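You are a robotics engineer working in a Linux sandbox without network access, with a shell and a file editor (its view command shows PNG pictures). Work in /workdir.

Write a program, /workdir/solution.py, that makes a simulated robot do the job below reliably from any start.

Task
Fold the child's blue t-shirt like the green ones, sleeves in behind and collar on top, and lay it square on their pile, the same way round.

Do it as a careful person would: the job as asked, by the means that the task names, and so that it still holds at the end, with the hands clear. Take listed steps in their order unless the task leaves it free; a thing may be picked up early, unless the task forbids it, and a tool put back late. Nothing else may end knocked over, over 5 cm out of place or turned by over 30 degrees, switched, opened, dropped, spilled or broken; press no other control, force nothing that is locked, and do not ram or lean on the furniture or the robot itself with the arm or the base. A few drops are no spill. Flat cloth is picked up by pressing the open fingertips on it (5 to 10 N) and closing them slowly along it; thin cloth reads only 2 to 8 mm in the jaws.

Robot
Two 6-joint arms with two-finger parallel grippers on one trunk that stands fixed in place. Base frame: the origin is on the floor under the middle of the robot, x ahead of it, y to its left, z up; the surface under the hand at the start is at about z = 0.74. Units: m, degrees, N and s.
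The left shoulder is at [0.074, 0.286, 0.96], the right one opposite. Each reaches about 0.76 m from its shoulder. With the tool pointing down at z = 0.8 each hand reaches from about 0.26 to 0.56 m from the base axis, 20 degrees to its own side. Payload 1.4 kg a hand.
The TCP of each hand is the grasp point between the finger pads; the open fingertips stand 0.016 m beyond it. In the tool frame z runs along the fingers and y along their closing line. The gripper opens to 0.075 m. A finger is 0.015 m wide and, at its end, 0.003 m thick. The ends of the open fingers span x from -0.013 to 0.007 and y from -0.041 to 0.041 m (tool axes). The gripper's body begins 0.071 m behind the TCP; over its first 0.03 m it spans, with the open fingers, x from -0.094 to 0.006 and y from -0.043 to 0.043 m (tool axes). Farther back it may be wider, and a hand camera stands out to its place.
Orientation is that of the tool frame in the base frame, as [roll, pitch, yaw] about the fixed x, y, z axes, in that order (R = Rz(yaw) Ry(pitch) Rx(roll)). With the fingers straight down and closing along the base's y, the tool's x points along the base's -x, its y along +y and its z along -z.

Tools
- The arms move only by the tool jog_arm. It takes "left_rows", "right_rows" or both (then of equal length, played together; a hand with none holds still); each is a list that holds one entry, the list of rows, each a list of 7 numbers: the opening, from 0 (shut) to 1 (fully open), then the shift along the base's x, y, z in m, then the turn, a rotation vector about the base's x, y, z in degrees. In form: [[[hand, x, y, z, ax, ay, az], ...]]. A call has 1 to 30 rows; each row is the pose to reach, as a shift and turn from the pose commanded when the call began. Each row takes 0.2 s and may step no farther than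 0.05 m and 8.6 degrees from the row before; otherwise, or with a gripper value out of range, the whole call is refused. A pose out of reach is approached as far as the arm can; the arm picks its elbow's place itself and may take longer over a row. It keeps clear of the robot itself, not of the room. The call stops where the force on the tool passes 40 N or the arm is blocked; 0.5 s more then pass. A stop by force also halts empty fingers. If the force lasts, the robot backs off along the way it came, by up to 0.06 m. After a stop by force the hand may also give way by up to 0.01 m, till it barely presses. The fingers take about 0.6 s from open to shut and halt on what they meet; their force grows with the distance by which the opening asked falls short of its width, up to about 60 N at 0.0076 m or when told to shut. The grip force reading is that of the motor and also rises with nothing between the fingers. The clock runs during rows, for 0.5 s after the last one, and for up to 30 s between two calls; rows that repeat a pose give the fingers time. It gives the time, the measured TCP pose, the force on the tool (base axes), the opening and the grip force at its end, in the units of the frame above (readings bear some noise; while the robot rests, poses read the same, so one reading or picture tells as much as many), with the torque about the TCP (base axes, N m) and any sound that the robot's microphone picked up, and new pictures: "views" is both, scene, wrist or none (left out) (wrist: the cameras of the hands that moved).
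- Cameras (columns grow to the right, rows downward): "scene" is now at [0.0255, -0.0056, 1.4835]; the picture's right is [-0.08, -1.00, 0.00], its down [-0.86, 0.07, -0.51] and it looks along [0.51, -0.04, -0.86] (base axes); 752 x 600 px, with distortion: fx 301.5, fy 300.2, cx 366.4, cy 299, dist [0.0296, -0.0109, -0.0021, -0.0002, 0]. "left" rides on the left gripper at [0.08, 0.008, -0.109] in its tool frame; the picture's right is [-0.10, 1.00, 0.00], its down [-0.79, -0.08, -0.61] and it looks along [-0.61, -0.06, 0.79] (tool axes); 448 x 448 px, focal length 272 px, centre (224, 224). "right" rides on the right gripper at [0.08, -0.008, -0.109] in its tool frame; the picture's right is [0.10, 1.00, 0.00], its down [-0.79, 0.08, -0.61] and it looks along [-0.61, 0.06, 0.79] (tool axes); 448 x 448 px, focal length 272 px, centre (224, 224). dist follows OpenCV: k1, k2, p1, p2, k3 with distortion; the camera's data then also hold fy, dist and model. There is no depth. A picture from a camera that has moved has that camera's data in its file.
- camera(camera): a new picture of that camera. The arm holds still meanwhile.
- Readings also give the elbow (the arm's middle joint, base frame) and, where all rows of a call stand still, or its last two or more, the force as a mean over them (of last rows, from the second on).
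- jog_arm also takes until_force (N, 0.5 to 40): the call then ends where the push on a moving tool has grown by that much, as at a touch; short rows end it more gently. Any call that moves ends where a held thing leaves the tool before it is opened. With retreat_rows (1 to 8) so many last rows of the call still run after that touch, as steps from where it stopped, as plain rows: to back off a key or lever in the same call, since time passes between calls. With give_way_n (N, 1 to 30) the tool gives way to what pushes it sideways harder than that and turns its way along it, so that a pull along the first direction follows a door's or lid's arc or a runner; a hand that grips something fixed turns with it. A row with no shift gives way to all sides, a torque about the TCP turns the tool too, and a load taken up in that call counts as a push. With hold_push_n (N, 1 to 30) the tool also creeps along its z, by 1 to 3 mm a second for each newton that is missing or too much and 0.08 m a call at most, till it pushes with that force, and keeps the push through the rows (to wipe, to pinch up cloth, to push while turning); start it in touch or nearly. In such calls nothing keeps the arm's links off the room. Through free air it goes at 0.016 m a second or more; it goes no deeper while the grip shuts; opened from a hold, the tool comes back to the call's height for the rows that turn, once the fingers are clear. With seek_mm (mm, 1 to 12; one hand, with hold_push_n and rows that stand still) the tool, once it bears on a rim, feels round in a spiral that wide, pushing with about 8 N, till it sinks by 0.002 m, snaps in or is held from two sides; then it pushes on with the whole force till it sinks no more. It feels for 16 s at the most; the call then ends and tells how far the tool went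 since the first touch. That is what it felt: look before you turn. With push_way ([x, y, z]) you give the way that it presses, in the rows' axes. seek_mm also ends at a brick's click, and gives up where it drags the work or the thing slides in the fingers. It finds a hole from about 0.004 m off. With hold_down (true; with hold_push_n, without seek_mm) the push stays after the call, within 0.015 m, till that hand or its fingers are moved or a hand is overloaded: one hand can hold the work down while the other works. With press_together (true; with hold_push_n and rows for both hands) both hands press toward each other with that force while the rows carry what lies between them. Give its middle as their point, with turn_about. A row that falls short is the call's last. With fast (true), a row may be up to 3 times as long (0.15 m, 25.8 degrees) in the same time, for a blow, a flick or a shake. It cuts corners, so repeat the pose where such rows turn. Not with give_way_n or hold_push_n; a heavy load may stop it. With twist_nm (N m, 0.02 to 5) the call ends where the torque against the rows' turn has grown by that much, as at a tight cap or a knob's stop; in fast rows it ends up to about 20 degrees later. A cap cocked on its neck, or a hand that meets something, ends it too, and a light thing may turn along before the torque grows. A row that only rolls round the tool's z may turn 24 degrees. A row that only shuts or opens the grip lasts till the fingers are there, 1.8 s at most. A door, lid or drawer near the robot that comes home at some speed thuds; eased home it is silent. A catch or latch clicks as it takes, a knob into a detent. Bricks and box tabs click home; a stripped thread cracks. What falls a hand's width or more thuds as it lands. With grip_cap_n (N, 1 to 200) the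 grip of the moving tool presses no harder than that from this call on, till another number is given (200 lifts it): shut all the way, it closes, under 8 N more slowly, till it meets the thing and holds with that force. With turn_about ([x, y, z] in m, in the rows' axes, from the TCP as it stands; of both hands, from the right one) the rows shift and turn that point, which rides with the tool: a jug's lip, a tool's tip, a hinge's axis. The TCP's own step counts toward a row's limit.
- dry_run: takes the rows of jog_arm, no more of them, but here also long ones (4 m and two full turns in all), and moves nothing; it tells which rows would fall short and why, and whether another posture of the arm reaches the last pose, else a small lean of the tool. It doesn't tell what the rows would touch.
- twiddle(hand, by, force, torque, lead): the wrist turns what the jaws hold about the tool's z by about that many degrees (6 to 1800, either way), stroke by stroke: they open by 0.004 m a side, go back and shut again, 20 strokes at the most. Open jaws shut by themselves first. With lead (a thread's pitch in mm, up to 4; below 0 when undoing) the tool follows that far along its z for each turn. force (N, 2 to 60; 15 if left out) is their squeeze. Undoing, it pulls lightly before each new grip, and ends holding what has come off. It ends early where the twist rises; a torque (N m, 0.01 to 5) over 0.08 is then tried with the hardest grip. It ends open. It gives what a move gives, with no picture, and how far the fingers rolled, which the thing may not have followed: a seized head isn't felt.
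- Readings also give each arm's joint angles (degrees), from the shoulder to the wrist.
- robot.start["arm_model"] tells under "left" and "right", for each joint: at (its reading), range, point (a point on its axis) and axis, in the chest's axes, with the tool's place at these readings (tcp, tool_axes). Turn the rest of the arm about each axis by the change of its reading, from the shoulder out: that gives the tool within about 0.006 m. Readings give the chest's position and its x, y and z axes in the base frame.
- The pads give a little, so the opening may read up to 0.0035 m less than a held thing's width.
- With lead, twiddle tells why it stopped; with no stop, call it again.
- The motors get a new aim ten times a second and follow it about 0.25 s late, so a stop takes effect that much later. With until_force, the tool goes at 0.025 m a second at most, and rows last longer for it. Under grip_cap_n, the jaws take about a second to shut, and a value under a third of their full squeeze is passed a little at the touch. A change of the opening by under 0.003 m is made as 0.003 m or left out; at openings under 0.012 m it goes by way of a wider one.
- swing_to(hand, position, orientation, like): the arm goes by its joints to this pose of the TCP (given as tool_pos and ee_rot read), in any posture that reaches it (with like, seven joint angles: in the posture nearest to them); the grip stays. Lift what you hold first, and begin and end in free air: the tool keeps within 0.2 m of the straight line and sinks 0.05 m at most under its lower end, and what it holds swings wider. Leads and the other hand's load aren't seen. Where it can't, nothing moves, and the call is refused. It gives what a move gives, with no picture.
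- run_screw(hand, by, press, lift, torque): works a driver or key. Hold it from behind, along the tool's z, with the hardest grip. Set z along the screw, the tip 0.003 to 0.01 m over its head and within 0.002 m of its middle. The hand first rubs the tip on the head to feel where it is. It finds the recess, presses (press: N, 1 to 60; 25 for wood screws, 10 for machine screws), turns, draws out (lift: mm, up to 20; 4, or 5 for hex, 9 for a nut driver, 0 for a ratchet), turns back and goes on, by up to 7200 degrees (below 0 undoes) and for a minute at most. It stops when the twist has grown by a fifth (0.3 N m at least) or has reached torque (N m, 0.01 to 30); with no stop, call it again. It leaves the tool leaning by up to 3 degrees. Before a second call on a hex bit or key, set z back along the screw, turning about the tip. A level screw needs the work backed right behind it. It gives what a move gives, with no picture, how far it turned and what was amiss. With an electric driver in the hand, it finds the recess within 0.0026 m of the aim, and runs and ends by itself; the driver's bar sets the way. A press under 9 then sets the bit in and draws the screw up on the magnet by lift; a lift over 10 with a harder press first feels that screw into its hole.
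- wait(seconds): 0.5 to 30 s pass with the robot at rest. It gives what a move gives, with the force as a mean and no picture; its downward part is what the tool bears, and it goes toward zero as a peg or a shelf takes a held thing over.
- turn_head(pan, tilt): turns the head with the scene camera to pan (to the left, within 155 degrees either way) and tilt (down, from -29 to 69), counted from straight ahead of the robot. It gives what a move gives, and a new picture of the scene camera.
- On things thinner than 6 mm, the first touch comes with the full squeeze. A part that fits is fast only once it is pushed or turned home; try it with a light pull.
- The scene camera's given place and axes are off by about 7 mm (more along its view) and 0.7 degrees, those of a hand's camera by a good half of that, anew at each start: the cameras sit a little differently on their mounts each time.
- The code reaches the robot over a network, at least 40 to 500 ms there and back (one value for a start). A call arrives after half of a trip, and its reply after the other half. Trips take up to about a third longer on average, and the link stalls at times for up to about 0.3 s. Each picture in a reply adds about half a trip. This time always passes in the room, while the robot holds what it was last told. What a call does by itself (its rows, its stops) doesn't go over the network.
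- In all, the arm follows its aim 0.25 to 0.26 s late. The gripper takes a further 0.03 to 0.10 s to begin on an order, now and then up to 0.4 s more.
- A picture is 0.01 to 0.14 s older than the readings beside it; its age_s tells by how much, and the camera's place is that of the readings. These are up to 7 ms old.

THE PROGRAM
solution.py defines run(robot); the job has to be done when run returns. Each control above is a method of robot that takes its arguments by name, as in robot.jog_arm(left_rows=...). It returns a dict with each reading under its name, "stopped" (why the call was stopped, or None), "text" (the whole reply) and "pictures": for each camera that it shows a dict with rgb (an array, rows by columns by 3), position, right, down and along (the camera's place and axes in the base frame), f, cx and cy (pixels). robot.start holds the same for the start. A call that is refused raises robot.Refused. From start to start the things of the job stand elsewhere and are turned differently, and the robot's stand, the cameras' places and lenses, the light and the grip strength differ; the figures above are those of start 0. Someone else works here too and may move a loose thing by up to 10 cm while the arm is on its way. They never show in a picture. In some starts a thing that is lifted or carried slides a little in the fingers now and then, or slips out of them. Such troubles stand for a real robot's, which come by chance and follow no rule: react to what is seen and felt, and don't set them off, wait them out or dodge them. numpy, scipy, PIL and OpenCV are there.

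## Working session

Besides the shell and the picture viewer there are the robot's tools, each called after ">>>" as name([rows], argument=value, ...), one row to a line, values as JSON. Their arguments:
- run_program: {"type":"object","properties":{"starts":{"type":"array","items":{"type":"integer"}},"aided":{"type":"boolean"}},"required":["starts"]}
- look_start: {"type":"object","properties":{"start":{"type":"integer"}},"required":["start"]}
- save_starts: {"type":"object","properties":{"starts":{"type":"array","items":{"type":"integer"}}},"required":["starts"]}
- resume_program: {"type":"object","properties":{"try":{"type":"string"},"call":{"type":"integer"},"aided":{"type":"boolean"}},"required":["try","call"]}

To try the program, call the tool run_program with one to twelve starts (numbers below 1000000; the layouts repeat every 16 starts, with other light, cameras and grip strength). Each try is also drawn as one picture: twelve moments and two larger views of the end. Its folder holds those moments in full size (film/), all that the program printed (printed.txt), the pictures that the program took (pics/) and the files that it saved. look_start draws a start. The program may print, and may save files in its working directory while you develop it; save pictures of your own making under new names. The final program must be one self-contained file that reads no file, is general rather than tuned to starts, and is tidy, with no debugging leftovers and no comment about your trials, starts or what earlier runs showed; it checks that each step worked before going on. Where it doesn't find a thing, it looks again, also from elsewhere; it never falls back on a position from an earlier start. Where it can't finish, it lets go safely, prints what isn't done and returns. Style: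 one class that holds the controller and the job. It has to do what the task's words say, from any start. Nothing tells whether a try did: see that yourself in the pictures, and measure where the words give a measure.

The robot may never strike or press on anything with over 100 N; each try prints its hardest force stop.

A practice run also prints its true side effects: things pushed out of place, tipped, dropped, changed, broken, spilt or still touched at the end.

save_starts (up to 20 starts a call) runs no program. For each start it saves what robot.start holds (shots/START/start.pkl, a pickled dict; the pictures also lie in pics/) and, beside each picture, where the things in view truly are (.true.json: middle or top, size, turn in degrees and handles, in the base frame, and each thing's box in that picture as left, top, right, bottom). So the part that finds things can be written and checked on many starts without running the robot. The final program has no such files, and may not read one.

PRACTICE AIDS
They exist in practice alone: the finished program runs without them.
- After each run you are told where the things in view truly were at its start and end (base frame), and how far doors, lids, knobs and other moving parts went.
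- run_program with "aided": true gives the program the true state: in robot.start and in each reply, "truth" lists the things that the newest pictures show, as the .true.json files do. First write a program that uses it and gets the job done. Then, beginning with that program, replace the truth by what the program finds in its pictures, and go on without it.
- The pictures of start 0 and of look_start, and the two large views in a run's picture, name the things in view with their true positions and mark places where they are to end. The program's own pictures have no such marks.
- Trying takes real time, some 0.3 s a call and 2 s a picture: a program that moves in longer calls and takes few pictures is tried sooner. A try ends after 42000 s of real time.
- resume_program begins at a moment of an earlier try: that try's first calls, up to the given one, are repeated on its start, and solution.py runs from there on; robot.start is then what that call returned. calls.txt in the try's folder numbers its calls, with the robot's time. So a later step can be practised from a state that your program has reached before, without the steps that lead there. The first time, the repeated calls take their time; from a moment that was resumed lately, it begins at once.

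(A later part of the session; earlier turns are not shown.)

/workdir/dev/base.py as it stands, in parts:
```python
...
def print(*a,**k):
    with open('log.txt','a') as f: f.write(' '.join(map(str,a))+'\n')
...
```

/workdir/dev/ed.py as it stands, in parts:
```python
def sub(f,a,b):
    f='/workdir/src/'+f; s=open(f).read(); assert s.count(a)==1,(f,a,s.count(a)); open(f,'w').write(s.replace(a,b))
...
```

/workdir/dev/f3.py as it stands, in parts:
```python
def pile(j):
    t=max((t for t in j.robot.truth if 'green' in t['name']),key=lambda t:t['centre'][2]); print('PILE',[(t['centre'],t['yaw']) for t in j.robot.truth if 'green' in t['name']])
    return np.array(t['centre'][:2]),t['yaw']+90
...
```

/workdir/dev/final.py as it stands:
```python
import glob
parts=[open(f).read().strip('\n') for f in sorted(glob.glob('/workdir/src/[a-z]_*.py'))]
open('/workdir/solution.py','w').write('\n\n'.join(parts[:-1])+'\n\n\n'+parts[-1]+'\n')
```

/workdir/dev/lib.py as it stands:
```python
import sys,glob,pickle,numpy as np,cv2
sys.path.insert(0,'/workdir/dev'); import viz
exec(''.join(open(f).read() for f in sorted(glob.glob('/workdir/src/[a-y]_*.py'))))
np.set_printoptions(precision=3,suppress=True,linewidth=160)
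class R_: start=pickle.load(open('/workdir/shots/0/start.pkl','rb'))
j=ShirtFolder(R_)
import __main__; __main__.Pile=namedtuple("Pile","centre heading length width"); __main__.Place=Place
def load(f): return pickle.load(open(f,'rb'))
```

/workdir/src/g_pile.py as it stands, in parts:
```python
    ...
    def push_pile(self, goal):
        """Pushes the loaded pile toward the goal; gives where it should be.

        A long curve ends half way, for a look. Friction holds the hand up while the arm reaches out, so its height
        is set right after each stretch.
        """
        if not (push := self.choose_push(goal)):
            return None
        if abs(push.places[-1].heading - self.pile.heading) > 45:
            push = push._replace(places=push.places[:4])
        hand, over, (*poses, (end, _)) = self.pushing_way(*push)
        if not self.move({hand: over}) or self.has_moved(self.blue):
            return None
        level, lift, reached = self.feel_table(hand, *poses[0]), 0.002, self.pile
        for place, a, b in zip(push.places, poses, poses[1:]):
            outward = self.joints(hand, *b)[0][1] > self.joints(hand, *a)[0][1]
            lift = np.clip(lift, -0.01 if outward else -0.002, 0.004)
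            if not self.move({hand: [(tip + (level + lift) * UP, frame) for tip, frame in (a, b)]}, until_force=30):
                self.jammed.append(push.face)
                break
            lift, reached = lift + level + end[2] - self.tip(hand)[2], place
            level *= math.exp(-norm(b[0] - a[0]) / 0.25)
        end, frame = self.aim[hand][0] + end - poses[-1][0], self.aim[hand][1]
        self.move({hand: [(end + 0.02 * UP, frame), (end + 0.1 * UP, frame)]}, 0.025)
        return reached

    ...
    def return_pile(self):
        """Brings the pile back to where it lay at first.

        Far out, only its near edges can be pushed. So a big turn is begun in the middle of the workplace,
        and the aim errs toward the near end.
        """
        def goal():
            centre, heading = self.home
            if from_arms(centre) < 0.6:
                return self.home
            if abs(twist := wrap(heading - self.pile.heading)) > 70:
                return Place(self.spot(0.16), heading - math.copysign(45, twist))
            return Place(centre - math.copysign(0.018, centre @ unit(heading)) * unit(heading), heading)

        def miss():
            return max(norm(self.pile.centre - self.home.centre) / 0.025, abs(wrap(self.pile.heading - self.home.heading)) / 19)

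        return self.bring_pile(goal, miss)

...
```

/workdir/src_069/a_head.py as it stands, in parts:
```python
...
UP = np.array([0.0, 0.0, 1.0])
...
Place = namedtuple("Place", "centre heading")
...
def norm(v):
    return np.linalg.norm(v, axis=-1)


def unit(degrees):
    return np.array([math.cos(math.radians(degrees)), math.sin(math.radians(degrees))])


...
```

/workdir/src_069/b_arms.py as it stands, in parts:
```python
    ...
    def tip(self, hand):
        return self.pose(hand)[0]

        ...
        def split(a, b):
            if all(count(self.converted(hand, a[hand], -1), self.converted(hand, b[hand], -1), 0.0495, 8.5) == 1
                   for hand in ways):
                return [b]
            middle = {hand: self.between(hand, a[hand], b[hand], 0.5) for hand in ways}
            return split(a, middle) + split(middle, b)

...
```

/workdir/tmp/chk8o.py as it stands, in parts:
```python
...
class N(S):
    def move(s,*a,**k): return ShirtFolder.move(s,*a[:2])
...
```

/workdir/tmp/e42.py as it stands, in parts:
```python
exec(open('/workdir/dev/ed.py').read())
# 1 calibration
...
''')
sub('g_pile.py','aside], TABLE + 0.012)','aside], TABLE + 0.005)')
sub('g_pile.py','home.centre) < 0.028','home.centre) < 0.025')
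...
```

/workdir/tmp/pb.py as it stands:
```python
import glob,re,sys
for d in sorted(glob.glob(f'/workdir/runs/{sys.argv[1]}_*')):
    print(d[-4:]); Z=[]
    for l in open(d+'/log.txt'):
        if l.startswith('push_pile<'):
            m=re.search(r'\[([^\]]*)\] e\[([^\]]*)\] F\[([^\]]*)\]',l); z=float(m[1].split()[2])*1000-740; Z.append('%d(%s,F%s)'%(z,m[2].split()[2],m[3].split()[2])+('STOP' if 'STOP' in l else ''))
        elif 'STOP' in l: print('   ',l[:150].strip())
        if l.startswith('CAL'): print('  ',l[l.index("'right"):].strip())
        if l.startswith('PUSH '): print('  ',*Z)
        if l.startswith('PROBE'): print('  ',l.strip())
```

```bash
cd /workdir; python dev/pb.py 071 2>&1 | tail -80; ls runs/071*
```

```text
   [ 533 -464   19] err [35 12  2] shear [ -3 -11  -4]
   [ 533 -464   18] err [35 12  2] shear [ -3 -11  -4]
   [ 533 -464   18] err [35 12  3] shear [ -3 -11  -4]
   [ 533 -464   19] err [35 11  3] shear [ -3 -11  -4]
   END [35 11  3]
1025
   [ 351 -263   23] 2a r L3 12 13 12 12 12 13 12 err [2 3 8] shear [ 4 -7  1]
   [ 325 -273   24] 3a r r L3 15 12 12 12 err [19 -2  2] shear [-2  0 -1]
   [ 337 -460  -16] 3a r L2 14 13 11 9 err [ 2  3 -1] shear [-6  2 -1]
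   [ 283 -537  -45] 3a r L2 13 12 13 12 11 10 12 err [ 7 -4 -2] shear [-5  2 -1]
   END [ 13 -13 -16]
1029
   [380 290 -33] 1a l l L1 11 12 11 10 10 11 10 err [10 -3  5] shear [6 0 3]
   [417 375  -6] 3a l L1 12 11 10 11 11 11 11 err [-10  -5   1] shear [6 0 3]
   [453 200  28] 3b l L5 17 17 20 22/F6 23/F6 25 27/F6 err [17 29  4] shear [6 0 3]
   END [ 16  15 -10]
1033
   [354  30 -17] 3a r L-2 11 5 10 8 err [ -4 -16   2] shear [ 0 -5  3]
   [ 353 -138   12] 3a r r L-3 8 6 9 8 9 9 9 err [-12 -11   1] shear [-1 -7  3]
   [ 426 -391   18] 2a r L0 14 8 14 11 10 10 10 err [ 5 -2  5] shear [ -7 -12   3]
   [ 398 -402   14] 2a r L-1 10 12 3 14 7 13 5 err [1 2 6] shear [ -7 -12   3]
   [ 365 -409   12] 0a r L0 r err [0 1 0] shear [ -7 -12   3]
   [ 365 -408   12] 3a r r L0 13 14 12 12 14 11 12 err [-16  14  -3] shear [-6 -6  4]
   [ 348 -548  -27] 1a r L5 18 17 16 17 17 16 16 err [15 15  5] shear [-4 -1  1]
   [ 380 -498  -31] 1a r L5 19 18 15 16 14 16 15 err [-9  6  4] shear [-6  8  1]
   END [-19  11 -10]
1036
   [339  -5   4] 3a r L4 16 10 13 14 err [ 6  3 -1] shear [ 2 -9  3]
   [363 -98  26] 3a r r L3 14 12 11 11 13 11 12 err [-10  -9  -2] shear [ 2 -9  3]
   [ 439 -223   35] 3a r r L1 13 13 13 13 13 13 13 err [-2  8  5] shear [-3 -6 -1]
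   [ 522 -449    0] 1a r L2 15 9 13 10 12 11 12 err [-2 -6  1] shear [-3  6 -1]
   END [-10  14  19]
1037
   [335  -4   4] 3a r L0 13 7 11 10 err [-9 10 -2] shear [1 1 3]
   [360 -79  27] 3b l L0 12 10 11 11/F10 11/F16 12/F23 13/F25 err [-30  28   0] shear [1 1 3]
   [ 420 -131   60] 3a r r L0 13 12 12 11 12 12 12 err [4 2 9] shear [1 1 3]
   [ 544 -216   47] 1a r L3 18 14 12 12 16 12 9 err [ 2 -4  3] shear [1 1 3]
   END [-14  22  15]
1041
   [ 381 -349   28] 1a r L3 12 13 12 12 13 12 12 err [-1 -7  1] shear [7 0 0]
   [ 368 -290    2] 3a r L3 14 13 13 15 err [20 -1  1] shear [-3  0 -5]
   [ 325 -486  -27] 3a r L2 14 14 14 14 15 16/F6 17/F9 err [ 36 -32   9] shear [-10   1 -11]
   [ 196 -664  -50] 2a r L7 19 16 17 14 15 18 10 err [  5   9 -12] shear [ -5   6 -11]
   END [  5   9 -13]
1045
   [356 242 -16] 1a l l L2 14 14 11 12 11 13 10 err [-7 -4  3] shear [ 7 -2  1]
   [361 367  18] 3a l L1 15 8 11 11 11 11 12 err [-12  -8   0] shear [ 7 -2  1]
   [423 218  28] 3b l L5 17 17 19 21/F6 23/F6 25/F6 27 err [15 30  1] shear [ 7 -2  1]
   END [ 10  13 -12]
396
   [337  -3   4] 3a r L3 13 9 14 12 err [ 6  3 -1] shear [ 2 -9  3]
   [362 -96  26] 3a r r L3 15 11 12 14 10 15 15 err [-7 -2  0] shear [ 2 -9  3]
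   [ 442 -215   37] 3a r r L1 14 13 9 10 12 10 9 err [-7 -3 -1] shear [ 2 -9  3]
   [ 471 -263   29] 3a r r L1 12 12 12 12 5 11 11 err [-21   8  -1] shear [-1 -4  3]
   [ 492 -445  -15] 3a r L2 12 16 13 13 14 14 14 err [0 7 2] shear [-2 -8  3]
   [ 482 -476  -23] 1a r L2 18 16 14 14 15 14 15 err [0 1 1] shear [ 3 -2  0]
   END [-16  13 -12]
397
   [341 -39  16] 3b l L0 13 7 9 11 11/F13 12/F21 13/F25 err [-36  31   1] shear [ 2 -2  3]
   [ 415 -127   61] 3a r r L0 12 13 11 10 10 10 10 err [-7  1  5] shear [ 2 -2  3]
   [ 532 -217   42] 1a r L3 13 12 12 14 12 13 14 err [2 1 5] shear [ 2 -2  3]
   [ 515 -196   40] 3a r r L1 15 12 10 11 11 10 11 err [-9  6  2] shear [ 2 -2  3]
   END [-11   4  16]
405
   [353 255 -13] 1a l l L1 13 14 10 11 11 10 11 err [-5 -6  4] shear [ 7 -2  3]
   [351 376  23] 3a l L1 14 10 11 11 11 11 11 err [-6 -7  1] shear [ 5 -2  3]
   [388 293  27] 3b l L6 17 19 20/F7 21/F6 23/F7 24/F6 26/F6 err [25 45  5] shear [ 5 -2  3]
   [693 -21  64] err [29 48 -9] shear [ 5 -2  3]
   [693 -21  64] err [ 29  48 -10] shear [ 5 -2  3]
   [693 -21  63] err [29 49 -9] shear [ 5 -2  3]
   [693 -20  64] err [ 29  48 -10] shear [ 5 -2  3]
   [693 -21  63] err [ 29  48 -10] shear [ 5 -2  3]
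   [693 -21  63] err [ 29  48 -10] shear [ 5 -2  3]
   [693 -21  63] err [29 49 -9] shear [ 5 -2  3]
   END [24 32 -9]
421
   [381 288 -39] 1a l l L1 13 13 10 11 10 10 10 err [-5  1  1] shear [6 0 2]
   [429 372 -14] 3a l L1 11 12 10 12 11 11 10 err [-17 -10  -1] shear [6 0 2]
   [445 194  25] 3b l L5 18 17 20 21 22/F6 23/F6 25 err [14 31  1] shear [6 0 2]
   END [ 9 14 -9]
runs/071_start1023:
calls.txt
film
film.png
log.txt
p001_scene_look_around.pkl
p022_scene_sight_pile.pkl
p023_scene_prepare.pkl
p024_scene_sight_pile.pkl
p025_scene_away.pkl
p027_scene_away.pkl
p028_scene_sight_pile.pkl
p030_scene_sight_pile.pkl
p031_scene_sight_pile.pkl
p033_scene_sight_pile.pkl
p035_scene_sight_pile.pkl
p036_scene_sight_pile.pkl
p037_scene_sight_pile.pkl
p038_scene_sight_pile.pkl
p039_scene_sight_pile.pkl
p040_scene_sight_pile.pkl
pics
printed.txt
solution.py
state.pkl

runs/071_start1025:
calls.txt
film
film.png
log.txt
p001_scene_look_around.pkl
p002_scene_look_around.pkl
p023_scene_sight_pile.pkl
p024_scene_sight_pile.pkl
p025_scene_prepare.pkl
p026_scene_sight_pile.pkl
p027_scene_sight_pile.pkl
p028_scene_away.pkl
p030_scene_away.pkl
p031_scene_sight_pile.pkl
p032_scene_sight_pile.pkl
p034_scene_sight_pile.pkl
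p035_scene_sight_pile.pkl
p037_scene_sight_pile.pkl
p039_scene_sight_pile.pkl
p040_scene_sight_pile.pkl
p042_scene_sight_pile.pkl
p043_scene_sight_pile.pkl
p045_scene_sight_pile.pkl
p046_scene_sight_pile.pkl
pics
printed.txt
solution.py
state.pkl

runs/071_start1029:
calls.txt
film
film.png
log.txt
p001_scene_look_around.pkl
p022_scene_sight_pile.pkl
p023_scene_prepare.pkl
p024_scene_sight_pile.pkl
p026_scene_sight_pile.pkl
p028_scene_sight_pile.pkl
p030_scene_sight_pile.pkl
p032_scene_sight_pile.pkl
p034_scene_sight_pile.pkl
p036_scene_sight_pile.pkl
p038_scene_sight_pile.pkl
p039_scene_away.pkl
p041_scene_away.pkl
p042_scene_sight_pile.pkl
p044_scene_sight_pile.pkl
p045_scene_sight_pile.pkl
p047_scene_sight_pile.pkl
p049_scene_sight_pile.pkl
p051_scene_sight_pile.pkl
pics
printed.txt
solution.py
state.pkl

runs/071_start1033:
calls.txt
film
film.png
log.txt
p001_scene_look_around.pkl
p022_scene_sight_pile.pkl
p023_scene_prepare.pkl
p024_scene_sight_pile.pkl
p025_scene_away.pkl
p027_scene_away.pkl
p028_scene_sight_pile.pkl
p030_scene_sight_pile.pkl
p031_scene_sight_pile.pkl
p033_scene_sight_pile.pkl
p035_scene_sight_pile.pkl
p037_scene_sight_pile.pkl
p039_scene_sight_pile.pkl
p041_scene_sight_pile.pkl
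p043_scene_sight_pile.pkl
p045_scene_sight_pile.pkl
p047_scene_sight_pile.pkl
pics
printed.txt
solution.py
state.pkl

runs/071_start1036:
calls.txt
film
film.png
log.txt
p001_scene_look_around.pkl
p022_scene_sight_pile.pkl
p023_scene_prepare.pkl
p024_scene_sight_pile.pkl
p025_scene_away.pkl
p027_scene_away.pkl
p028_scene_sight_pile.pkl
p030_scene_sight_pile.pkl
p031_scene_sight_pile.pkl
p033_scene_sight_pile.pkl
p035_scene_sight_pile.pkl
p037_scene_sight_pile.pkl
p039_scene_sight_pile.pkl
pics
printed.txt
solution.py
state.pkl

runs/071_start1037:
calls.txt
film
film.png
log.txt
p001_scene_look_around.pkl
p022_scene_sight_pile.pkl
p023_scene_prepare.pkl
p024_scene_sight_pile.pkl
p026_scene_sight_pile.pkl
p027_scene_away.pkl
p029_scene_away.pkl
p030_scene_sight_pile.pkl
p032_scene_sight_pile.pkl
p033_scene_sight_pile.pkl
p035_scene_sight_pile.pkl
p037_scene_sight_pile.pkl
p039_scene_sight_pile.pkl
p041_scene_sight_pile.pkl
pics
printed.txt
solution.py
state.pkl

runs/071_start1041:
calls.txt
film
film.png
log.txt
p001_scene_look_around.pkl
p002_scene_look_around.pkl
p023_scene_sight_pile.pkl
p024_scene_sight_pile.pkl
p025_scene_prepare.pkl
p026_scene_sight_pile.pkl
p027_scene_sight_pile.pkl
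p028_scene_away.pkl
p030_scene_away.pkl
p031_scene_sight_pile.pkl
p032_scene_sight_pile.pkl
p034_scene_sight_pile.pkl
p035_scene_sight_pile.pkl
p037_scene_sight_pile.pkl
p039_scene_sight_pile.pkl
p040_scene_sight_pile.pkl
p042_scene_sight_pile.pkl
p043_scene_sight_pile.pkl
p045_scene_sight_pile.pkl
p046_scene_sight_pile.pkl
pics
printed.txt
solution.py
state.pkl

runs/071_start1045:
calls.txt
film
film.png
log.txt
p001_scene_look_around.pkl
p022_scene_sight_pile.pkl
p023_scene_prepare.pkl
p024_scene_sight_pile.pkl
p026_scene_sight_pile.pkl
p028_scene_sight_pile.pkl
p030_scene_sight_pile.pkl
p031_scene_away.pkl
p033_scene_away.pkl
p034_scene_sight_pile.pkl
p036_scene_sight_pile.pkl
p037_scene_sight_pile.pkl
p039_scene_sight_pile.pkl
p041_scene_sight_pile.pkl
p043_scene_sight_pile.pkl
pics
printed.txt
solution.py
state.pkl

runs/071_start396:
calls.txt
film
film.png
log.txt
p001_scene_look_around.pkl
p022_scene_sight_pile.pkl
p023_scene_prepare.pkl
p024_scene_sight_pile.pkl
p025_scene_away.pkl
p027_scene_away.pkl
p028_scene_sight_pile.pkl
p030_scene_sight_pile.pkl
p031_scene_sight_pile.pkl
p033_scene_sight_pile.pkl
p035_scene_sight_pile.pkl
p037_scene_sight_pile.pkl
p039_scene_sight_pile.pkl
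p041_scene_sight_pile.pkl
p043_scene_sight_pile.pkl
pics
printed.txt
solution.py
state.pkl

runs/071_start397:
calls.txt
film
film.png
log.txt
p001_scene_look_around.pkl
p022_scene_sight_pile.pkl
p023_scene_prepare.pkl
p024_scene_sight_pile.pkl
p026_scene_sight_pile.pkl
p027_scene_away.pkl
p029_scene_away.pkl
p030_scene_sight_pile.pkl
p032_scene_sight_pile.pkl
p033_scene_sight_pile.pkl
p035_scene_sight_pile.pkl
p037_scene_sight_pile.pkl
p039_scene_sight_pile.pkl
p041_scene_sight_pile.pkl
pics
printed.txt
solution.py
state.pkl

runs/071_start405:
calls.txt
film
film.png
log.txt
p001_scene_look_around.pkl
p022_scene_sight_pile.pkl
p023_scene_prepare.pkl
p024_scene_sight_pile.pkl
p026_scene_sight_pile.pkl
p028_scene_sight_pile.pkl
p030_scene_sight_pile.pkl
p032_scene_sight_pile.pkl
p034_scene_sight_pile.pkl
p036_scene_sight_pile.pkl
p037_scene_away.pkl
p039_scene_away.pkl
p040_scene_sight_pile.pkl
p042_scene_sight_pile.pkl
p043_scene_sight_pile.pkl
p045_scene_sight_pile.pkl
p047_scene_sight_pile.pkl
p049_scene_sight_pile.pkl
p050_scene_sight_pile.pkl
p051_scene_sight_pile.pkl
p052_scene_sight_pile.pkl
p053_scene_sight_pile.pkl
p054_scene_sight_pile.pkl
p055_scene_sight_pile.pkl
p056_scene_sight_pile.pkl
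pics
printed.txt
solution.py
state.pkl

runs/071_start421:
calls.txt
film
film.png
log.txt
p001_scene_look_around.pkl
p022_scene_sight_pile.pkl
p023_scene_prepare.pkl
p024_scene_sight_pile.pkl
p026_scene_sight_pile.pkl
p028_scene_sight_pile.pkl
p030_scene_sight_pile.pkl
p031_scene_away.pkl
p033_scene_away.pkl
p034_scene_sight_pile.pkl
p036_scene_sight_pile.pkl
p037_scene_sight_pile.pkl
p039_scene_sight_pile.pkl
p041_scene_sight_pile.pkl
p043_scene_sight_pile.pkl
pics
printed.txt
solution.py
state.pkl
```

```bash
cd /workdir; python - <<'E'
import glob,re,numpy as np
for d in sorted(glob.glob('runs/071_*')):
    out=[];cur=[]
    for l in open(d+'/log.txt'):
        if l.startswith('push_pile<'):
            m=re.search(r'\|(.) \[([^\]]*)\] e\[([^\]]*)\] F\[([^\]]*)\]',l); z=float(m[2].split()[2])
            if z<0.78: e=np.array(m[3].split(),float); cur.append(int(np.hypot(*e[:2])))
        if l.startswith('PUSH_PILE') and cur: out.append(cur); cur=[]
    print(d[-9:],out)
E
grep -n "push_pile<" runs/071_start397/log.txt | head -12
```

```text
start1023 [[3, 3, 6, 11, 15, 16, 14], [2, 4, 7, 8, 11, 14, 15]]
start1025 [[3, 2, 3, 3, 3, 3, 3], [1, 2, 3, 4], [3, 3, 2, 3], [2, 2, 5, 3, 3, 3, 4]]
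start1029 [[1, 3, 2, 3, 3, 2, 2], [2, 3, 3, 3, 3, 3, 4], [2, 3, 8, 14, 15, 14, 12]]
start1033 [[2, 3, 5, 4], [3, 3, 3, 1, 3, 3, 2], [6, 5, 4, 7, 5, 6, 6], [2, 6, 3, 4, 4, 4, 3], [3, 3, 2, 4, 3, 4, 3], [4, 4, 5, 4, 4, 4, 4], [4, 4, 4, 5, 4, 4, 5]]
start1036 [[3, 3, 3, 3], [2, 3, 4, 4, 4, 3, 2], [1, 3, 5, 6, 8, 9, 11], [2, 3, 3, 3, 3, 3, 3]]
start1037 [[1, 3, 3, 17, 16], [1, 3, 4, 17, 44, 70, 95, 9], [7, 4, 2, 1, 1, 2, 3], [9, 7, 7, 6, 6, 6, 7]]
start1041 [[3, 2, 2, 2, 4, 3, 3], [1, 4, 5, 8], [2, 6, 8, 14, 19, 23, 23], [2, 3, 5, 4, 3, 4, 2]]
start1045 [[2, 3, 3, 5, 4, 4, 3], [1, 2, 0, 2, 2, 3, 2], [2, 4, 11, 14, 14, 14, 12]]
_start396 [[5, 3, 4, 4], [3, 2, 4, 3, 2, 4, 9], [3, 2, 2, 2, 3, 4, 3], [0, 6, 6, 6, 4, 5, 4], [2, 3, 5, 6, 6, 6, 7], [2, 1, 4, 3, 2, 1, 2]]
_start397 [[1, 3, 4, 4, 31, 67, 101, 7], [3, 2, 2, 3, 4, 6, 5], [4, 3, 3, 3, 4, 1, 2], [1, 2, 2, 3, 4, 3, 4]]
_start405 [[2, 2, 4, 4, 4, 4, 4], [2, 1, 2, 2, 3, 3, 2], [1, 5, 13, 19, 18, 15, 13]]
_start421 [[2, 1, 1, 2, 2, 1, 2], [2, 4, 3, 3, 2, 3, 3], [2, 4, 9, 14, 15, 13, 12]]
70:push_pile<g t=134.5 w=369 |l [0.251 0.076 0.822] e[1 1 2] F[0 0 2] w75.0
72:push_pile<g t=139.7 w=373 |l [0.26  0.041 0.753] e[ 0 -1  1] F[0 1 1] w75.0
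73:push_pile<g t=142.1 w=376 |l [0.26  0.008 0.747] e[-1  3 -1] F[0 2 2] w75.0
74:push_pile<g t=144.5 w=380 |l [ 0.267 -0.027  0.749] e[-1  4 -2] F[-2  3  3] w75.0
75:push_pile<g t=147.0 w=384 |l [ 0.277 -0.061  0.751] e[-2  4 -1] F[1 2 2] w75.0
76:push_pile<g t=149.4 w=387 |l [ 0.28  -0.07   0.751] e[-14  28   1] F[-5 12 13] w74.6
77:push_pile<g t=151.8 w=389 |l [ 0.28  -0.07   0.752] e[-33  59   2] F[-10  19  21] w74.2
78:push_pile<g t=154.2 w=393 |l [ 0.282 -0.071  0.753] e[-54  86   6] F[-9 15 25] w74.0
79:push_pile<g t=155.5 w=395 |l [ 0.308 -0.135  0.769] e[ -3   7 -78] F[0 3 2] w75.0
86:push_pile<g t=167.3 w=406 |r [ 0.29  -0.159  0.9  ] e[-1  1  0] F[-2 -4 -2] w74.8
87:push_pile<g t=169.8 w=408 |r [ 0.31  -0.041  0.822] e[ 0 -1  2] F[2 2 0] w74.8
90:push_pile<g t=175.0 w=413 |r [ 0.338 -0.06   0.752] e[-2 -3 -1] F[-3 -1  1] w74.8
```

```bash
cd /workdir; cp -r src src_071; cat > /tmp/e.py <<'E'
exec(open('dev/ed.py').read())
sub('g_pile.py','''            return Place(centre - math.copysign(0.018, centre @ unit(heading)) * unit(heading), heading)
''','''            drift = min(0.09 * norm(centre - self.pile.centre), 0.04)
            return Place(centre - math.copysign(drift, centre @ unit(heading)) * unit(heading), heading)
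''')
sub('g_pile.py','''        and the aim errs toward the near end.
''','''        and the aim errs toward the near end, against the outward drift of a stretched arm.
''')
sub('g_pile.py','''            if not self.move({hand: [(tip + (level + lift) * UP, frame) for tip, frame in (a, b)]}, until_force=30):
''','''            if (not self.move({hand: [(tip + (level + lift) * UP, frame) for tip, frame in (a, b)]}, until_force=30)
                    or norm((self.tip(hand) - b[0])[:2]) > 0.028):
''')
sub('g_pile.py','''        end, frame = self.aim[hand][0] + end - poses[-1][0], self.aim[hand][1]
''','''        end, frame = self.tip(hand) + end - poses[-1][0], self.aim[hand][1]
''')
E
cat dev/ed.py; python /tmp/e.py; diff -r src src_071
```

```text
def sub(f,a,b):
    f='/workdir/src/'+f; s=open(f).read(); assert s.count(a)==1,(f,a,s.count(a)); open(f,'w').write(s.replace(a,b))
def between(f,a,b,new):
    f='/workdir/src/'+f; s=open(f).read(); i=s.index(a); k=s.index(b,i) if b else len(s); open(f,'w').write(s[:i]+new+s[k:])
diff -r src/g_pile.py src_071/g_pile.py
204,205c204
<             if (not self.move({hand: [(tip + (level + lift) * UP, frame) for tip, frame in (a, b)]}, until_force=30)
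<                     or norm((self.tip(hand) - b[0])[:2]) > 0.028):
---
>             if not self.move({hand: [(tip + (level + lift) * UP, frame) for tip, frame in (a, b)]}, until_force=30):
210c209
<         end, frame = self.tip(hand) + end - poses[-1][0], self.aim[hand][1]
---
>         end, frame = self.aim[hand][0] + end - poses[-1][0], self.aim[hand][1]
257c256
<         and the aim errs toward the near end, against the outward drift of a stretched arm.
---
>         and the aim errs toward the near end.
265,266c264
<             drift = min(0.09 * norm(centre - self.pile.centre), 0.04)
<             return Place(centre - math.copysign(drift, centre @ unit(heading)) * unit(heading), heading)
---
>             return Place(centre - math.copysign(0.018, centre @ unit(heading)) * unit(heading), heading)
```

```bash
cd /workdir; python dev/final.py; (timeout 500 python dev/chk8.py 5,13 5 > /tmp/a.txt 2>&1 &) ; timeout 500 python dev/chk8.py 1,15 5; cat /tmp/a.txt
```

```text
1 [ 0.402 -0.343] 35 True 9 -9 room 243 138 1ar 3ar 3ar 3ar 6
1 [ 0.38  -0.319] 24 True 19 -13 room 211 180 2ar 3ar 3ar 3ar 6
1 [ 0.372 -0.343] 35 True 12 -9 room 222 152 1ar 3ar 3ar 3ar 6
1 [ 0.392 -0.33 ] 34 True 25 -15 room 227 130 1ar 3ar 3ar 3ar 6
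1 [ 0.377 -0.314] 26 True 15 -5 room 205 171 2ar 3ar 3ar 4
15 [0.344 0.031] -4 True 21 3 room 144 146 3ar 3ar 3
15 [0.351 0.009] -1 True 19 10 room 151 291 3ar 2
15 [0.344 0.019] 4 True 18 2 room 144 291 3ar 2
15 [ 0.349 -0.042] 9 True 8 6 room 149 306 3ar 2
15 [ 0.351 -0.014] 4 True 21 -10 room 151 304 3ar 1ar 3ar 5
5 [0.39 0.27] -26 True 25 -26 room 224 166 3al 2al 0ar 1al 3al 3al 3bl 15
5 [0.379 0.286] -27 True 3 -11 room 227 167 1al 3al 3al 3bl 3bl 10
5 [0.402 0.313] -36 True 9 -19 room 263 196 1al 3al 3bl 6
5 [0.368 0.253] -24 True 10 -10 room 197 176 1al 3al 3al 3bl 7
```

```bash
sleep 45; cat /tmp/a.txt; cd /workdir; python -m pyflakes solution.py 2>&1 | head; python -c "import solution"; for n in 1046 1047 1048 1049 1050 1051 1052 1053 1054 1055 1057 1061; do echo -n "$n:$((n%16)) "; done
```

```text
5 [0.39 0.27] -26 True 25 -26 room 224 166 3al 2al 0ar 1al 3al 3al 3bl 15
5 [0.379 0.286] -27 True 3 -11 room 227 167 1al 3al 3al 3bl 3bl 10
5 [0.402 0.313] -36 True 9 -19 room 263 196 1al 3al 3bl 6
5 [0.368 0.253] -24 True 10 -10 room 197 176 1al 3al 3al 3bl 7
5 [0.412 0.29 ] -37 True 16 -9 room 253 174 1al 3al 3al 3bl 7
13 [0.353 0.042] -8 True 21 -8 room 115 146 3ar 3ar 3ar 3ar 1ar 8
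13 [0.338 0.069] -18 True 17 15 room 101 125 1al 3bl 9
13 [0.345 0.017] -1 True 10 12 room 107 128 3ar 3ar 3ar 4
13 [ 0.389 -0.004] 3 True 18 12 room 151 160 3ar 3ar 3
13 [ 0.357 -0.008] 0 True 14 15 room 119 136 3ar 3ar 3ar 4
python3.13: No module named pyflakes
1046:6 1047:7 1048:8 1049:9 1050:10 1051:11 1052:12 1053:13 1054:14 1055:15 1057:1 1061:5 
```

>>> run_program(starts=[1046,1047,1048,1049,1050,1051,1052,1053,1054,1055,1057,1061])

```text
start 1046: the program ran to its end; ended at 555 s after 265 calls; force stops 0; side effects: none; picture: runs/072_start1046/film.png
truly, at the start (base frame, m): blue t-shirt middle [0.497, -0.086, 0.766], its own corners (two of the hem, then the upper outer ends) [[0.516, -0.085, 0.741], [0.461, -0.046, 0.741], [0.427, -0.022, 0.745], [0.588, -0.126, 0.741]], the middle of its top edge [0.45, 0.019, 0.741], 24% lying open; folded green t-shirt middle [0.505, -0.413, 0.771], turned -108.0 degrees; folded green t-shirt middle [0.503, -0.409, 0.75], turned -110.0 degrees
truly, at the end (base frame, m): blue t-shirt middle [0.47, -0.397, 0.796], its own corners (two of the hem, then the upper outer ends) [[0.525, -0.443, 0.789], [0.526, -0.409, 0.794], [0.503, -0.384, 0.803], [0.454, -0.444, 0.803]], the middle of its top edge [0.583, -0.438, 0.783], 27% lying open; folded green t-shirt middle [0.488, -0.408, 0.771], turned -119.0 degrees; folded green t-shirt middle [0.486, -0.404, 0.75], turned -120.0 degrees

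start 1047: the program ran to its end; ended at 397 s after 206 calls; force stops 0; side effects: none; picture: runs/072_start1047/film.png
truly, at the start (base frame, m): blue t-shirt middle [0.445, -0.035, 0.766], its own corners (two of the hem, then the upper outer ends) [[0.462, -0.044, 0.741], [0.435, 0.018, 0.741], [0.417, 0.056, 0.745], [0.503, -0.116, 0.741]], the middle of its top edge [0.458, 0.079, 0.741], 24% lying open; folded green t-shirt middle [0.48, -0.357, 0.771], turned -86.0 degrees; folded green t-shirt middle [0.481, -0.352, 0.75], turned -89.0 degrees
truly, at the end (base frame, m): blue t-shirt middle [0.449, -0.366, 0.798], its own corners (two of the hem, then the upper outer ends) [[0.519, -0.37, 0.789], [0.534, -0.388, 0.793], [0.469, -0.373, 0.795], [0.476, -0.422, 0.8]], the middle of its top edge [0.562, -0.374, 0.783], 25% lying open; folded green t-shirt middle [0.464, -0.357, 0.771], turned -93.0 degrees; folded green t-shirt middle [0.464, -0.36, 0.75], turned -95.0 degrees

start 1048: the program ran to its end; ended at 411 s after 217 calls; force stops 0; side effects: none; picture: runs/072_start1048/film.png
truly, at the start (base frame, m): blue t-shirt middle [0.513, -0.131, 0.766], its own corners (two of the hem, then the upper outer ends) [[0.531, -0.136, 0.741], [0.491, -0.083, 0.741], [0.465, -0.049, 0.745], [0.588, -0.196, 0.741]], the middle of its top edge [0.499, -0.017, 0.741], 24% lying open; folded green t-shirt middle [0.503, -0.494, 0.771], turned -92.0 degrees; folded green t-shirt middle [0.501, -0.493, 0.75], turned -94.0 degrees
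truly, at the end (base frame, m): blue t-shirt middle [0.462, -0.486, 0.798], its own corners (two of the hem, then the upper outer ends) [[0.521, -0.516, 0.793], [0.537, -0.517, 0.799], [0.438, -0.528, 0.797], [0.463, -0.547, 0.801]], the middle of its top edge [0.578, -0.507, 0.783], 26% lying open; folded green t-shirt middle [0.488, -0.487, 0.771], turned -104.0 degrees; folded green t-shirt middle [0.485, -0.493, 0.75], turned -106.0 degrees

start 1049: the program ran to its end; ended at 752 s after 331 calls; force stops 0; side effects: none; picture: runs/072_start1049/film.png
truly, at the start (base frame, m): blue t-shirt middle [0.454, -0.022, 0.766], its own corners (two of the hem, then the upper outer ends) [[0.472, -0.027, 0.741], [0.432, 0.027, 0.741], [0.407, 0.06, 0.745], [0.527, -0.089, 0.741]], the middle of its top edge [0.442, 0.092, 0.741], 24% lying open; folded green t-shirt middle [0.462, -0.37, 0.771], turned -86.0 degrees; folded green t-shirt middle [0.462, -0.365, 0.75], turned -89.0 degrees
truly, at the end (base frame, m): blue t-shirt middle [0.455, -0.388, 0.796], its own corners (two of the hem, then the upper outer ends) [[0.531, -0.389, 0.788], [0.522, -0.346, 0.796], [0.447, -0.354, 0.796], [0.495, -0.441, 0.8]], the middle of its top edge [0.562, -0.337, 0.783], 25% lying open; folded green t-shirt middle [0.469, -0.37, 0.771], turned -76.0 degrees; folded green t-shirt middle [0.458, -0.334, 0.75], turned -75.0 degrees

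start 1050: the program ran to its end; ended at 455 s after 194 calls; force stops 0; side effects: none; picture: runs/072_start1050/film.png
truly, at the start (base frame, m): blue t-shirt middle [0.413, -0.151, 0.766], its own corners (two of the hem, then the upper outer ends) [[0.43, -0.157, 0.741], [0.395, -0.1, 0.741], [0.373, -0.065, 0.745], [0.48, -0.223, 0.741]], the middle of its top edge [0.41, -0.036, 0.741], 24% lying open; folded green t-shirt middle [0.451, -0.463, 0.771], turned -85.0 degrees; folded green t-shirt middle [0.451, -0.457, 0.75], turned -87.0 degrees
truly, at the end (base frame, m): blue t-shirt middle [0.4, -0.475, 0.797], its own corners (two of the hem, then the upper outer ends) [[0.461, -0.505, 0.789], [0.459, -0.437, 0.798], [0.423, -0.552, 0.786], [0.414, -0.527, 0.803]], the middle of its top edge [0.521, -0.443, 0.783], 25% lying open; folded green t-shirt middle [0.426, -0.46, 0.771], turned -78.0 degrees; folded green t-shirt middle [0.427, -0.451, 0.75], turned -79.0 degrees

start 1051: the program ran to its end; ended at 1919 s after 796 calls; force stops 1, the hardest at 40 N; side effects: none; picture: runs/072_start1051/film.png
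truly, at the start (base frame, m): blue t-shirt middle [0.527, -0.16, 0.766], its own corners (two of the hem, then the upper outer ends) [[0.546, -0.164, 0.741], [0.504, -0.112, 0.741], [0.478, -0.079, 0.745], [0.603, -0.224, 0.741]], the middle of its top edge [0.511, -0.046, 0.741], 24% lying open; folded green t-shirt middle [0.421, -0.469, 0.771], turned -88.0 degrees; folded green t-shirt middle [0.419, -0.465, 0.75], turned -90.0 degrees
truly, at the end (base frame, m): blue t-shirt middle [0.409, -0.465, 0.797], its own corners (two of the hem, then the upper outer ends) [[0.501, -0.432, 0.795], [0.483, -0.449, 0.795], [0.432, -0.425, 0.812], [0.429, -0.527, 0.804]], the middle of its top edge [0.525, -0.439, 0.783], 25% lying open; folded green t-shirt middle [0.425, -0.465, 0.771], turned -89.0 degrees; folded green t-shirt middle [0.428, -0.463, 0.75], turned -90.0 degrees

start 1052: the program ran to its end; ended at 1456 s after 591 calls; force stops 0; side effects: none; picture: runs/072_start1052/film.png
truly, at the start (base frame, m): blue t-shirt middle [0.433, -0.046, 0.766], its own corners (two of the hem, then the upper outer ends) [[0.452, -0.049, 0.741], [0.407, 0.0, 0.741], [0.378, 0.031, 0.745], [0.513, -0.105, 0.741]], the middle of its top edge [0.409, 0.066, 0.741], 24% lying open; folded green t-shirt middle [0.536, -0.441, 0.771], turned -117.0 degrees; folded green t-shirt middle [0.534, -0.432, 0.75], turned -120.0 degrees
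truly, at the end (base frame, m): blue t-shirt middle [0.502, -0.433, 0.796], its own corners (two of the hem, then the upper outer ends) [[0.568, -0.472, 0.79], [0.576, -0.474, 0.796], [0.547, -0.399, 0.8], [0.513, -0.49, 0.805]], the middle of its top edge [0.621, -0.439, 0.788], 26% lying open; folded green t-shirt middle [0.516, -0.427, 0.771], turned -105.0 degrees; folded green t-shirt middle [0.522, -0.429, 0.75], turned -106.0 degrees

start 1053: the program ran to its end; ended at 928 s after 412 calls; force stops 0; side effects: none; picture: runs/072_start1053/film.png
truly, at the start (base frame, m): blue t-shirt middle [0.436, 0.221, 0.766], its own corners (two of the hem, then the upper outer ends) [[0.451, 0.21, 0.741], [0.434, 0.275, 0.741], [0.423, 0.316, 0.745], [0.478, 0.132, 0.741]], the middle of its top edge [0.468, 0.332, 0.741], 24% lying open; folded green t-shirt middle [0.538, -0.224, 0.771], turned -66.0 degrees; folded green t-shirt middle [0.535, -0.222, 0.75], turned -69.0 degrees
truly, at the end (base frame, m): blue t-shirt middle [0.502, -0.25, 0.797], its own corners (two of the hem, then the upper outer ends) [[0.575, -0.268, 0.789], [0.571, -0.245, 0.799], [0.542, -0.204, 0.796], [0.486, -0.238, 0.8]], the middle of its top edge [0.617, -0.208, 0.783], 28% lying open

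start 1054: the program ran to its end; ended at 396 s after 194 calls; force stops 0; side effects: none; picture: runs/072_start1054/film.png
truly, at the start (base frame, m): blue t-shirt middle [0.441, -0.004, 0.766], its own corners (two of the hem, then the upper outer ends) [[0.458, -0.014, 0.741], [0.434, 0.049, 0.741], [0.419, 0.088, 0.745], [0.494, -0.088, 0.741]], the middle of its top edge [0.461, 0.109, 0.741], 24% lying open; folded green t-shirt middle [0.424, -0.464, 0.771], turned -77.0 degrees; folded green t-shirt middle [0.423, -0.455, 0.75], turned -80.0 degrees
truly, at the end (base frame, m): blue t-shirt middle [0.424, -0.459, 0.796], its own corners (two of the hem, then the upper outer ends) [[0.486, -0.447, 0.788], [0.505, -0.447, 0.8], [0.436, -0.411, 0.791], [0.469, -0.511, 0.807]], the middle of its top edge [0.537, -0.427, 0.783], 25% lying open; folded green t-shirt middle [0.442, -0.458, 0.771], turned -79.0 degrees; folded green t-shirt middle [0.442, -0.448, 0.75], turned -80.0 degrees

start 1055: the program ran to its end; ended at 858 s after 380 calls; force stops 0; side effects: none; picture: runs/072_start1055/film.png
truly, at the start (base frame, m): blue t-shirt middle [0.456, -0.132, 0.766], its own corners (two of the hem, then the upper outer ends) [[0.472, -0.143, 0.741], [0.45, -0.079, 0.741], [0.437, -0.039, 0.745], [0.505, -0.218, 0.741]], the middle of its top edge [0.48, -0.02, 0.741], 24% lying open; folded green t-shirt middle [0.498, -0.471, 0.771], turned -72.0 degrees; folded green t-shirt middle [0.496, -0.465, 0.75], turned -74.0 degrees
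truly, at the end (base frame, m): blue t-shirt middle [0.476, -0.466, 0.797], its own corners (two of the hem, then the upper outer ends) [[0.537, -0.421, 0.788], [0.529, -0.454, 0.799], [0.484, -0.467, 0.792], [0.53, -0.506, 0.799]], the middle of its top edge [0.592, -0.399, 0.783], 27% lying open; folded green t-shirt middle [0.496, -0.461, 0.771], turned -68.0 degrees; folded green t-shirt middle [0.493, -0.457, 0.75], turned -70.0 degrees

start 1057: the program ran to its end; ended at 678 s after 270 calls; force stops 0; side effects: none; picture: runs/072_start1057/film.png
truly, at the start (base frame, m): blue t-shirt middle [0.412, -0.279, 0.766], its own corners (two of the hem, then the upper outer ends) [[0.421, -0.296, 0.741], [0.435, -0.23, 0.741], [0.443, -0.189, 0.745], [0.412, -0.378, 0.741]], the middle of its top edge [0.49, -0.194, 0.741], 24% lying open; folded green t-shirt middle [0.137, -0.625, 0.771], turned -134.0 degrees; folded green t-shirt middle [0.138, -0.622, 0.75], turned -137.0 degrees
truly, at the end (base frame, m): blue t-shirt middle [0.135, -0.602, 0.796], its own corners (two of the hem, then the upper outer ends) [[0.167, -0.674, 0.79], [0.147, -0.693, 0.799], [0.143, -0.607, 0.796], [0.143, -0.582, 0.791]], the middle of its top edge [0.207, -0.698, 0.783], 29% lying open; folded green t-shirt middle [0.14, -0.615, 0.771], turned -142.0 degrees; folded green t-shirt middle [0.146, -0.618, 0.75], turned -142.0 degrees

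start 1061: the program ran to its end; ended at 1867 s after 768 calls; force stops 0; side effects: none; picture: runs/072_start1061/film.png
truly, at the start (base frame, m): blue t-shirt middle [0.461, 0.237, 0.766], its own corners (two of the hem, then the upper outer ends) [[0.477, 0.247, 0.741], [0.411, 0.257, 0.741], [0.369, 0.263, 0.745], [0.56, 0.242, 0.741]], the middle of its top edge [0.372, 0.31, 0.741], 24% lying open
truly, at the end (base frame, m): blue t-shirt middle [0.681, -0.078, 0.797], its own corners (two of the hem, then the upper outer ends) [[0.717, -0.027, 0.787], [0.72, -0.024, 0.807], [0.7, -0.074, 0.8], [0.673, -0.088, 0.797]], the middle of its top edge [0.749, 0.027, 0.783], 28% lying open
Not done: the shirt does not lie neat and square on the pile
```

```bash
cd /workdir; cp solution.py solution_072.py; cat > dev/truth072.txt <<'E'
1046 .505 -.413 -108 | .47 -.397 .583 -.438 | .488 -.408 -119
1047 .48 -.357 -86 | .449 -.366 .562 -.374 | .464 -.357 -93
1048 .503 -.494 -92 | .462 -.486 .578 -.507 | .488 -.487 -104
1049 .462 -.37 -86 | .455 -.388 .562 -.337 | .469 -.37 -76
1050 .451 -.463 -85 | .4 -.475 .521 -.443 | .426 -.46 -78
1051 .421 -.469 -88 | .409 -.465 .525 -.439 | .425 -.465 -89
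1052 .536 -.441 -117 | .502 -.433 .621 -.439 | .516 -.427 -105
1053 .538 -.224 -66 | .502 -.25 .617 -.208 |
1054 .424 -.464 -77 | .424 -.459 .537 -.427 | .442 -.458 -79
1055 .498 -.471 -72 | .476 -.466 .592 -.399 | .496 -.461 -68
1057 .137 -.625 -134 | .135 -.602 .207 -.698 | .14 -.615 -142
1061 .667 -.056 -16 | .681 -.078 .749 .027 |
E
head -3 dev/truth069.txt; cat dev/judge.py; python dev/judge.py 072
```

```text
1032 .503 -.494 -92 | .469 -.494 .583 -.537 | .483 -.491 -107
1033 .462 -.37 -86 | .458 -.373 .574 -.331 | .465 -.361 -80
1034 .451 -.463 -85 | .434 -.456 .545 -.425 | .448 -.452 -79
"""judge.py RUN: end states of unaided tries against the true pile"""
import sys,glob,json; exec(open('/workdir/dev/lib.py').read()); ims=[]; raw=[]
run=sys.argv[1]
def pic(f):
    c=viz.load(f); return j.balanced({k:(np.array(v) if k in('position','right','down','along') else v) for k,v in c.items()})
for l in open(f'/workdir/dev/truth{run}.txt'):
    a,b,g=[np.array(x.split(),float) for x in l.split('|')]; s=int(a[0]); F=sorted(glob.glob(f'/workdir/runs/{run}_start{s}/pics/*scene.png'),key=lambda f:int(f.split('/')[-1].split('_')[0])); j.cast=None
    last=pic(F[-1]); same=[f for f in F[:40] if norm(np.array(json.load(open(f[:-3]+'json'))['along'])-last['along'])<0.003]
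    first=max((pic(f) for f in same[:24]),key=lambda c:j.green(c).sum()) if s%16==1 else pic(same[0])
    P=j.find_pile(first); shift=a[1:3]-P.centre; last['position']=last['position']+at(shift,0)
    if s%16==1:
        o=pic(F[-2]); last['rgb']=np.where((j.green(o)|j.blue(o))[...,None],o['rgb'],last['rgb'])
    j.cam=last; j.pile=Place(g[:2],g[2]+90) if len(g) else j.find_pile(last,Place(b[:2]+0.12*(b[2:]-b[:2]),bearing(b[2:]-b[:2])))
    O=[j.outline(last,PILE_TOP+z) for z in(0.005,0.018)]; A=axes(j.pile.heading); loc=(np.array(O)-j.pile.centre)@A
    e=np.c_[loc.max(1),-loc.min(1)].min(0)-np.tile(FOLDED/2,2); Om=j.outline(last,PILE_TOP+0.012)
    print(s,'cam',np.round(shift*1000),'edges F L B R',np.round(e*1000),'size',np.round((e[:2]+e[2:])*1000),'askew',round(j.measure(O[0],j.pile.heading)[0].heading-j.pile.heading),'true mid',np.round((b[:2]-j.pile.centre)@A*1000),'neck',np.round((b[2:]-j.pile.centre)@A*1000),'flaw %.2f'%j.flaw(Om,j.pile.heading,PILE_TOP),'home',round(norm(j.pile.centre-a[1:3])*1000),round(wrap(j.pile.heading-90-a[3])))
    im=np.ascontiguousarray(j.top_view(last,*j.pile,(0.36,0.36),PILE_TOP+0.01,0.36/399.5).clip(0,255).astype(np.uint8)); h=(FOLDED/2/0.36*400).astype(int)
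    cv2.rectangle(im,(200-h[1],200-h[0]),(200+h[1],200+h[0]),(255,0,0),1); cv2.putText(im,str(s),(3,14),0,.55,(255,0,0),1)
    n=(b[2:]-j.pile.centre)@A/0.36*400; cv2.circle(im,(int(200-n[1]),int(200-n[0])),3,(255,0,255),-1); ims.append(im)
viz.sheet(ims,4,'/workdir/tmp/r.png')
1046 cam [ -7. -15.] edges F L B R [-12.   2.  -0.  -1.] size [-12.   1.] askew 3 true mid [-21.   1.] neck [98. 20.] flaw 0.72 home 18 -11
1047 cam [  2. -12.] edges F L B R [-14. -17.   1.  -1.] size [-13. -18.] askew -1 true mid [-15. -10.] neck [ 99. -12.] flaw 1.12 home 16 -7
1048 cam [  5. -14.] edges F L B R [-16.  -6.   1.   5.] size [-14.  -0.] askew 1 true mid [-25.  -5.] neck [92.  2.] flaw 0.61 home 17 -12
1049 cam [-12. -21.] edges F L B R [ -2. -13.   6.  13.] size [4. 0.] askew 7 true mid [-18. -14.] neck [98. 10.] flaw 0.84 home 7 10
1050 cam [ -1. -12.] edges F L B R [-13. -13.   5.   7.] size [-8. -6.] askew -2 true mid [-29.  -9.] neck [96. -3.] flaw 0.66 home 25 7
1051 cam [ 20. -24.] edges F L B R [-13.  -5.  -6.  -5.] size [-19. -11.] askew 4 true mid [-16.   0.] neck [100.  24.] flaw 1.10 home 6 -1
1052 cam [  3. -27.] edges F L B R [-6. -5. -8. 13.] size [-14.   8.] askew 3 true mid [-12.  -9.] neck [105.  16.] flaw 0.75 home 24 12
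1053 cam [-3. 11.] edges F L B R [-10.  17.  10.  -3.] size [-1. 14.] askew -1 true mid [-25.   5.] neck [97.  8.] flaw 1.06 home 25 -5
1054 cam [-15.  12.] edges F L B R [-4. -1.  1. -2.] size [-3. -4.] askew 1 true mid [-18.   2.] neck [99. 12.] flaw 0.58 home 19 -2
1055 cam [11.  2.] edges F L B R [-2. -1.  5. -5.] size [ 4. -6.] askew 4 true mid [-20.   3.] neck [112.  22.] flaw 0.89 home 10 4
1057 cam [12. 11.] edges F L B R [ 4. 12. -6. 11.] size [-2. 22.] askew -2 true mid [-13.   4.] neck [107.   2.] flaw 1.37 home 10 -8
1061 cam [-1. 11.] edges F L B R [-11.  -5.  16.  11.] size [4. 6.] askew 0 true mid [-27.  -8.] neck [ 97. -17.] flaw 0.65 home 21 -13
```

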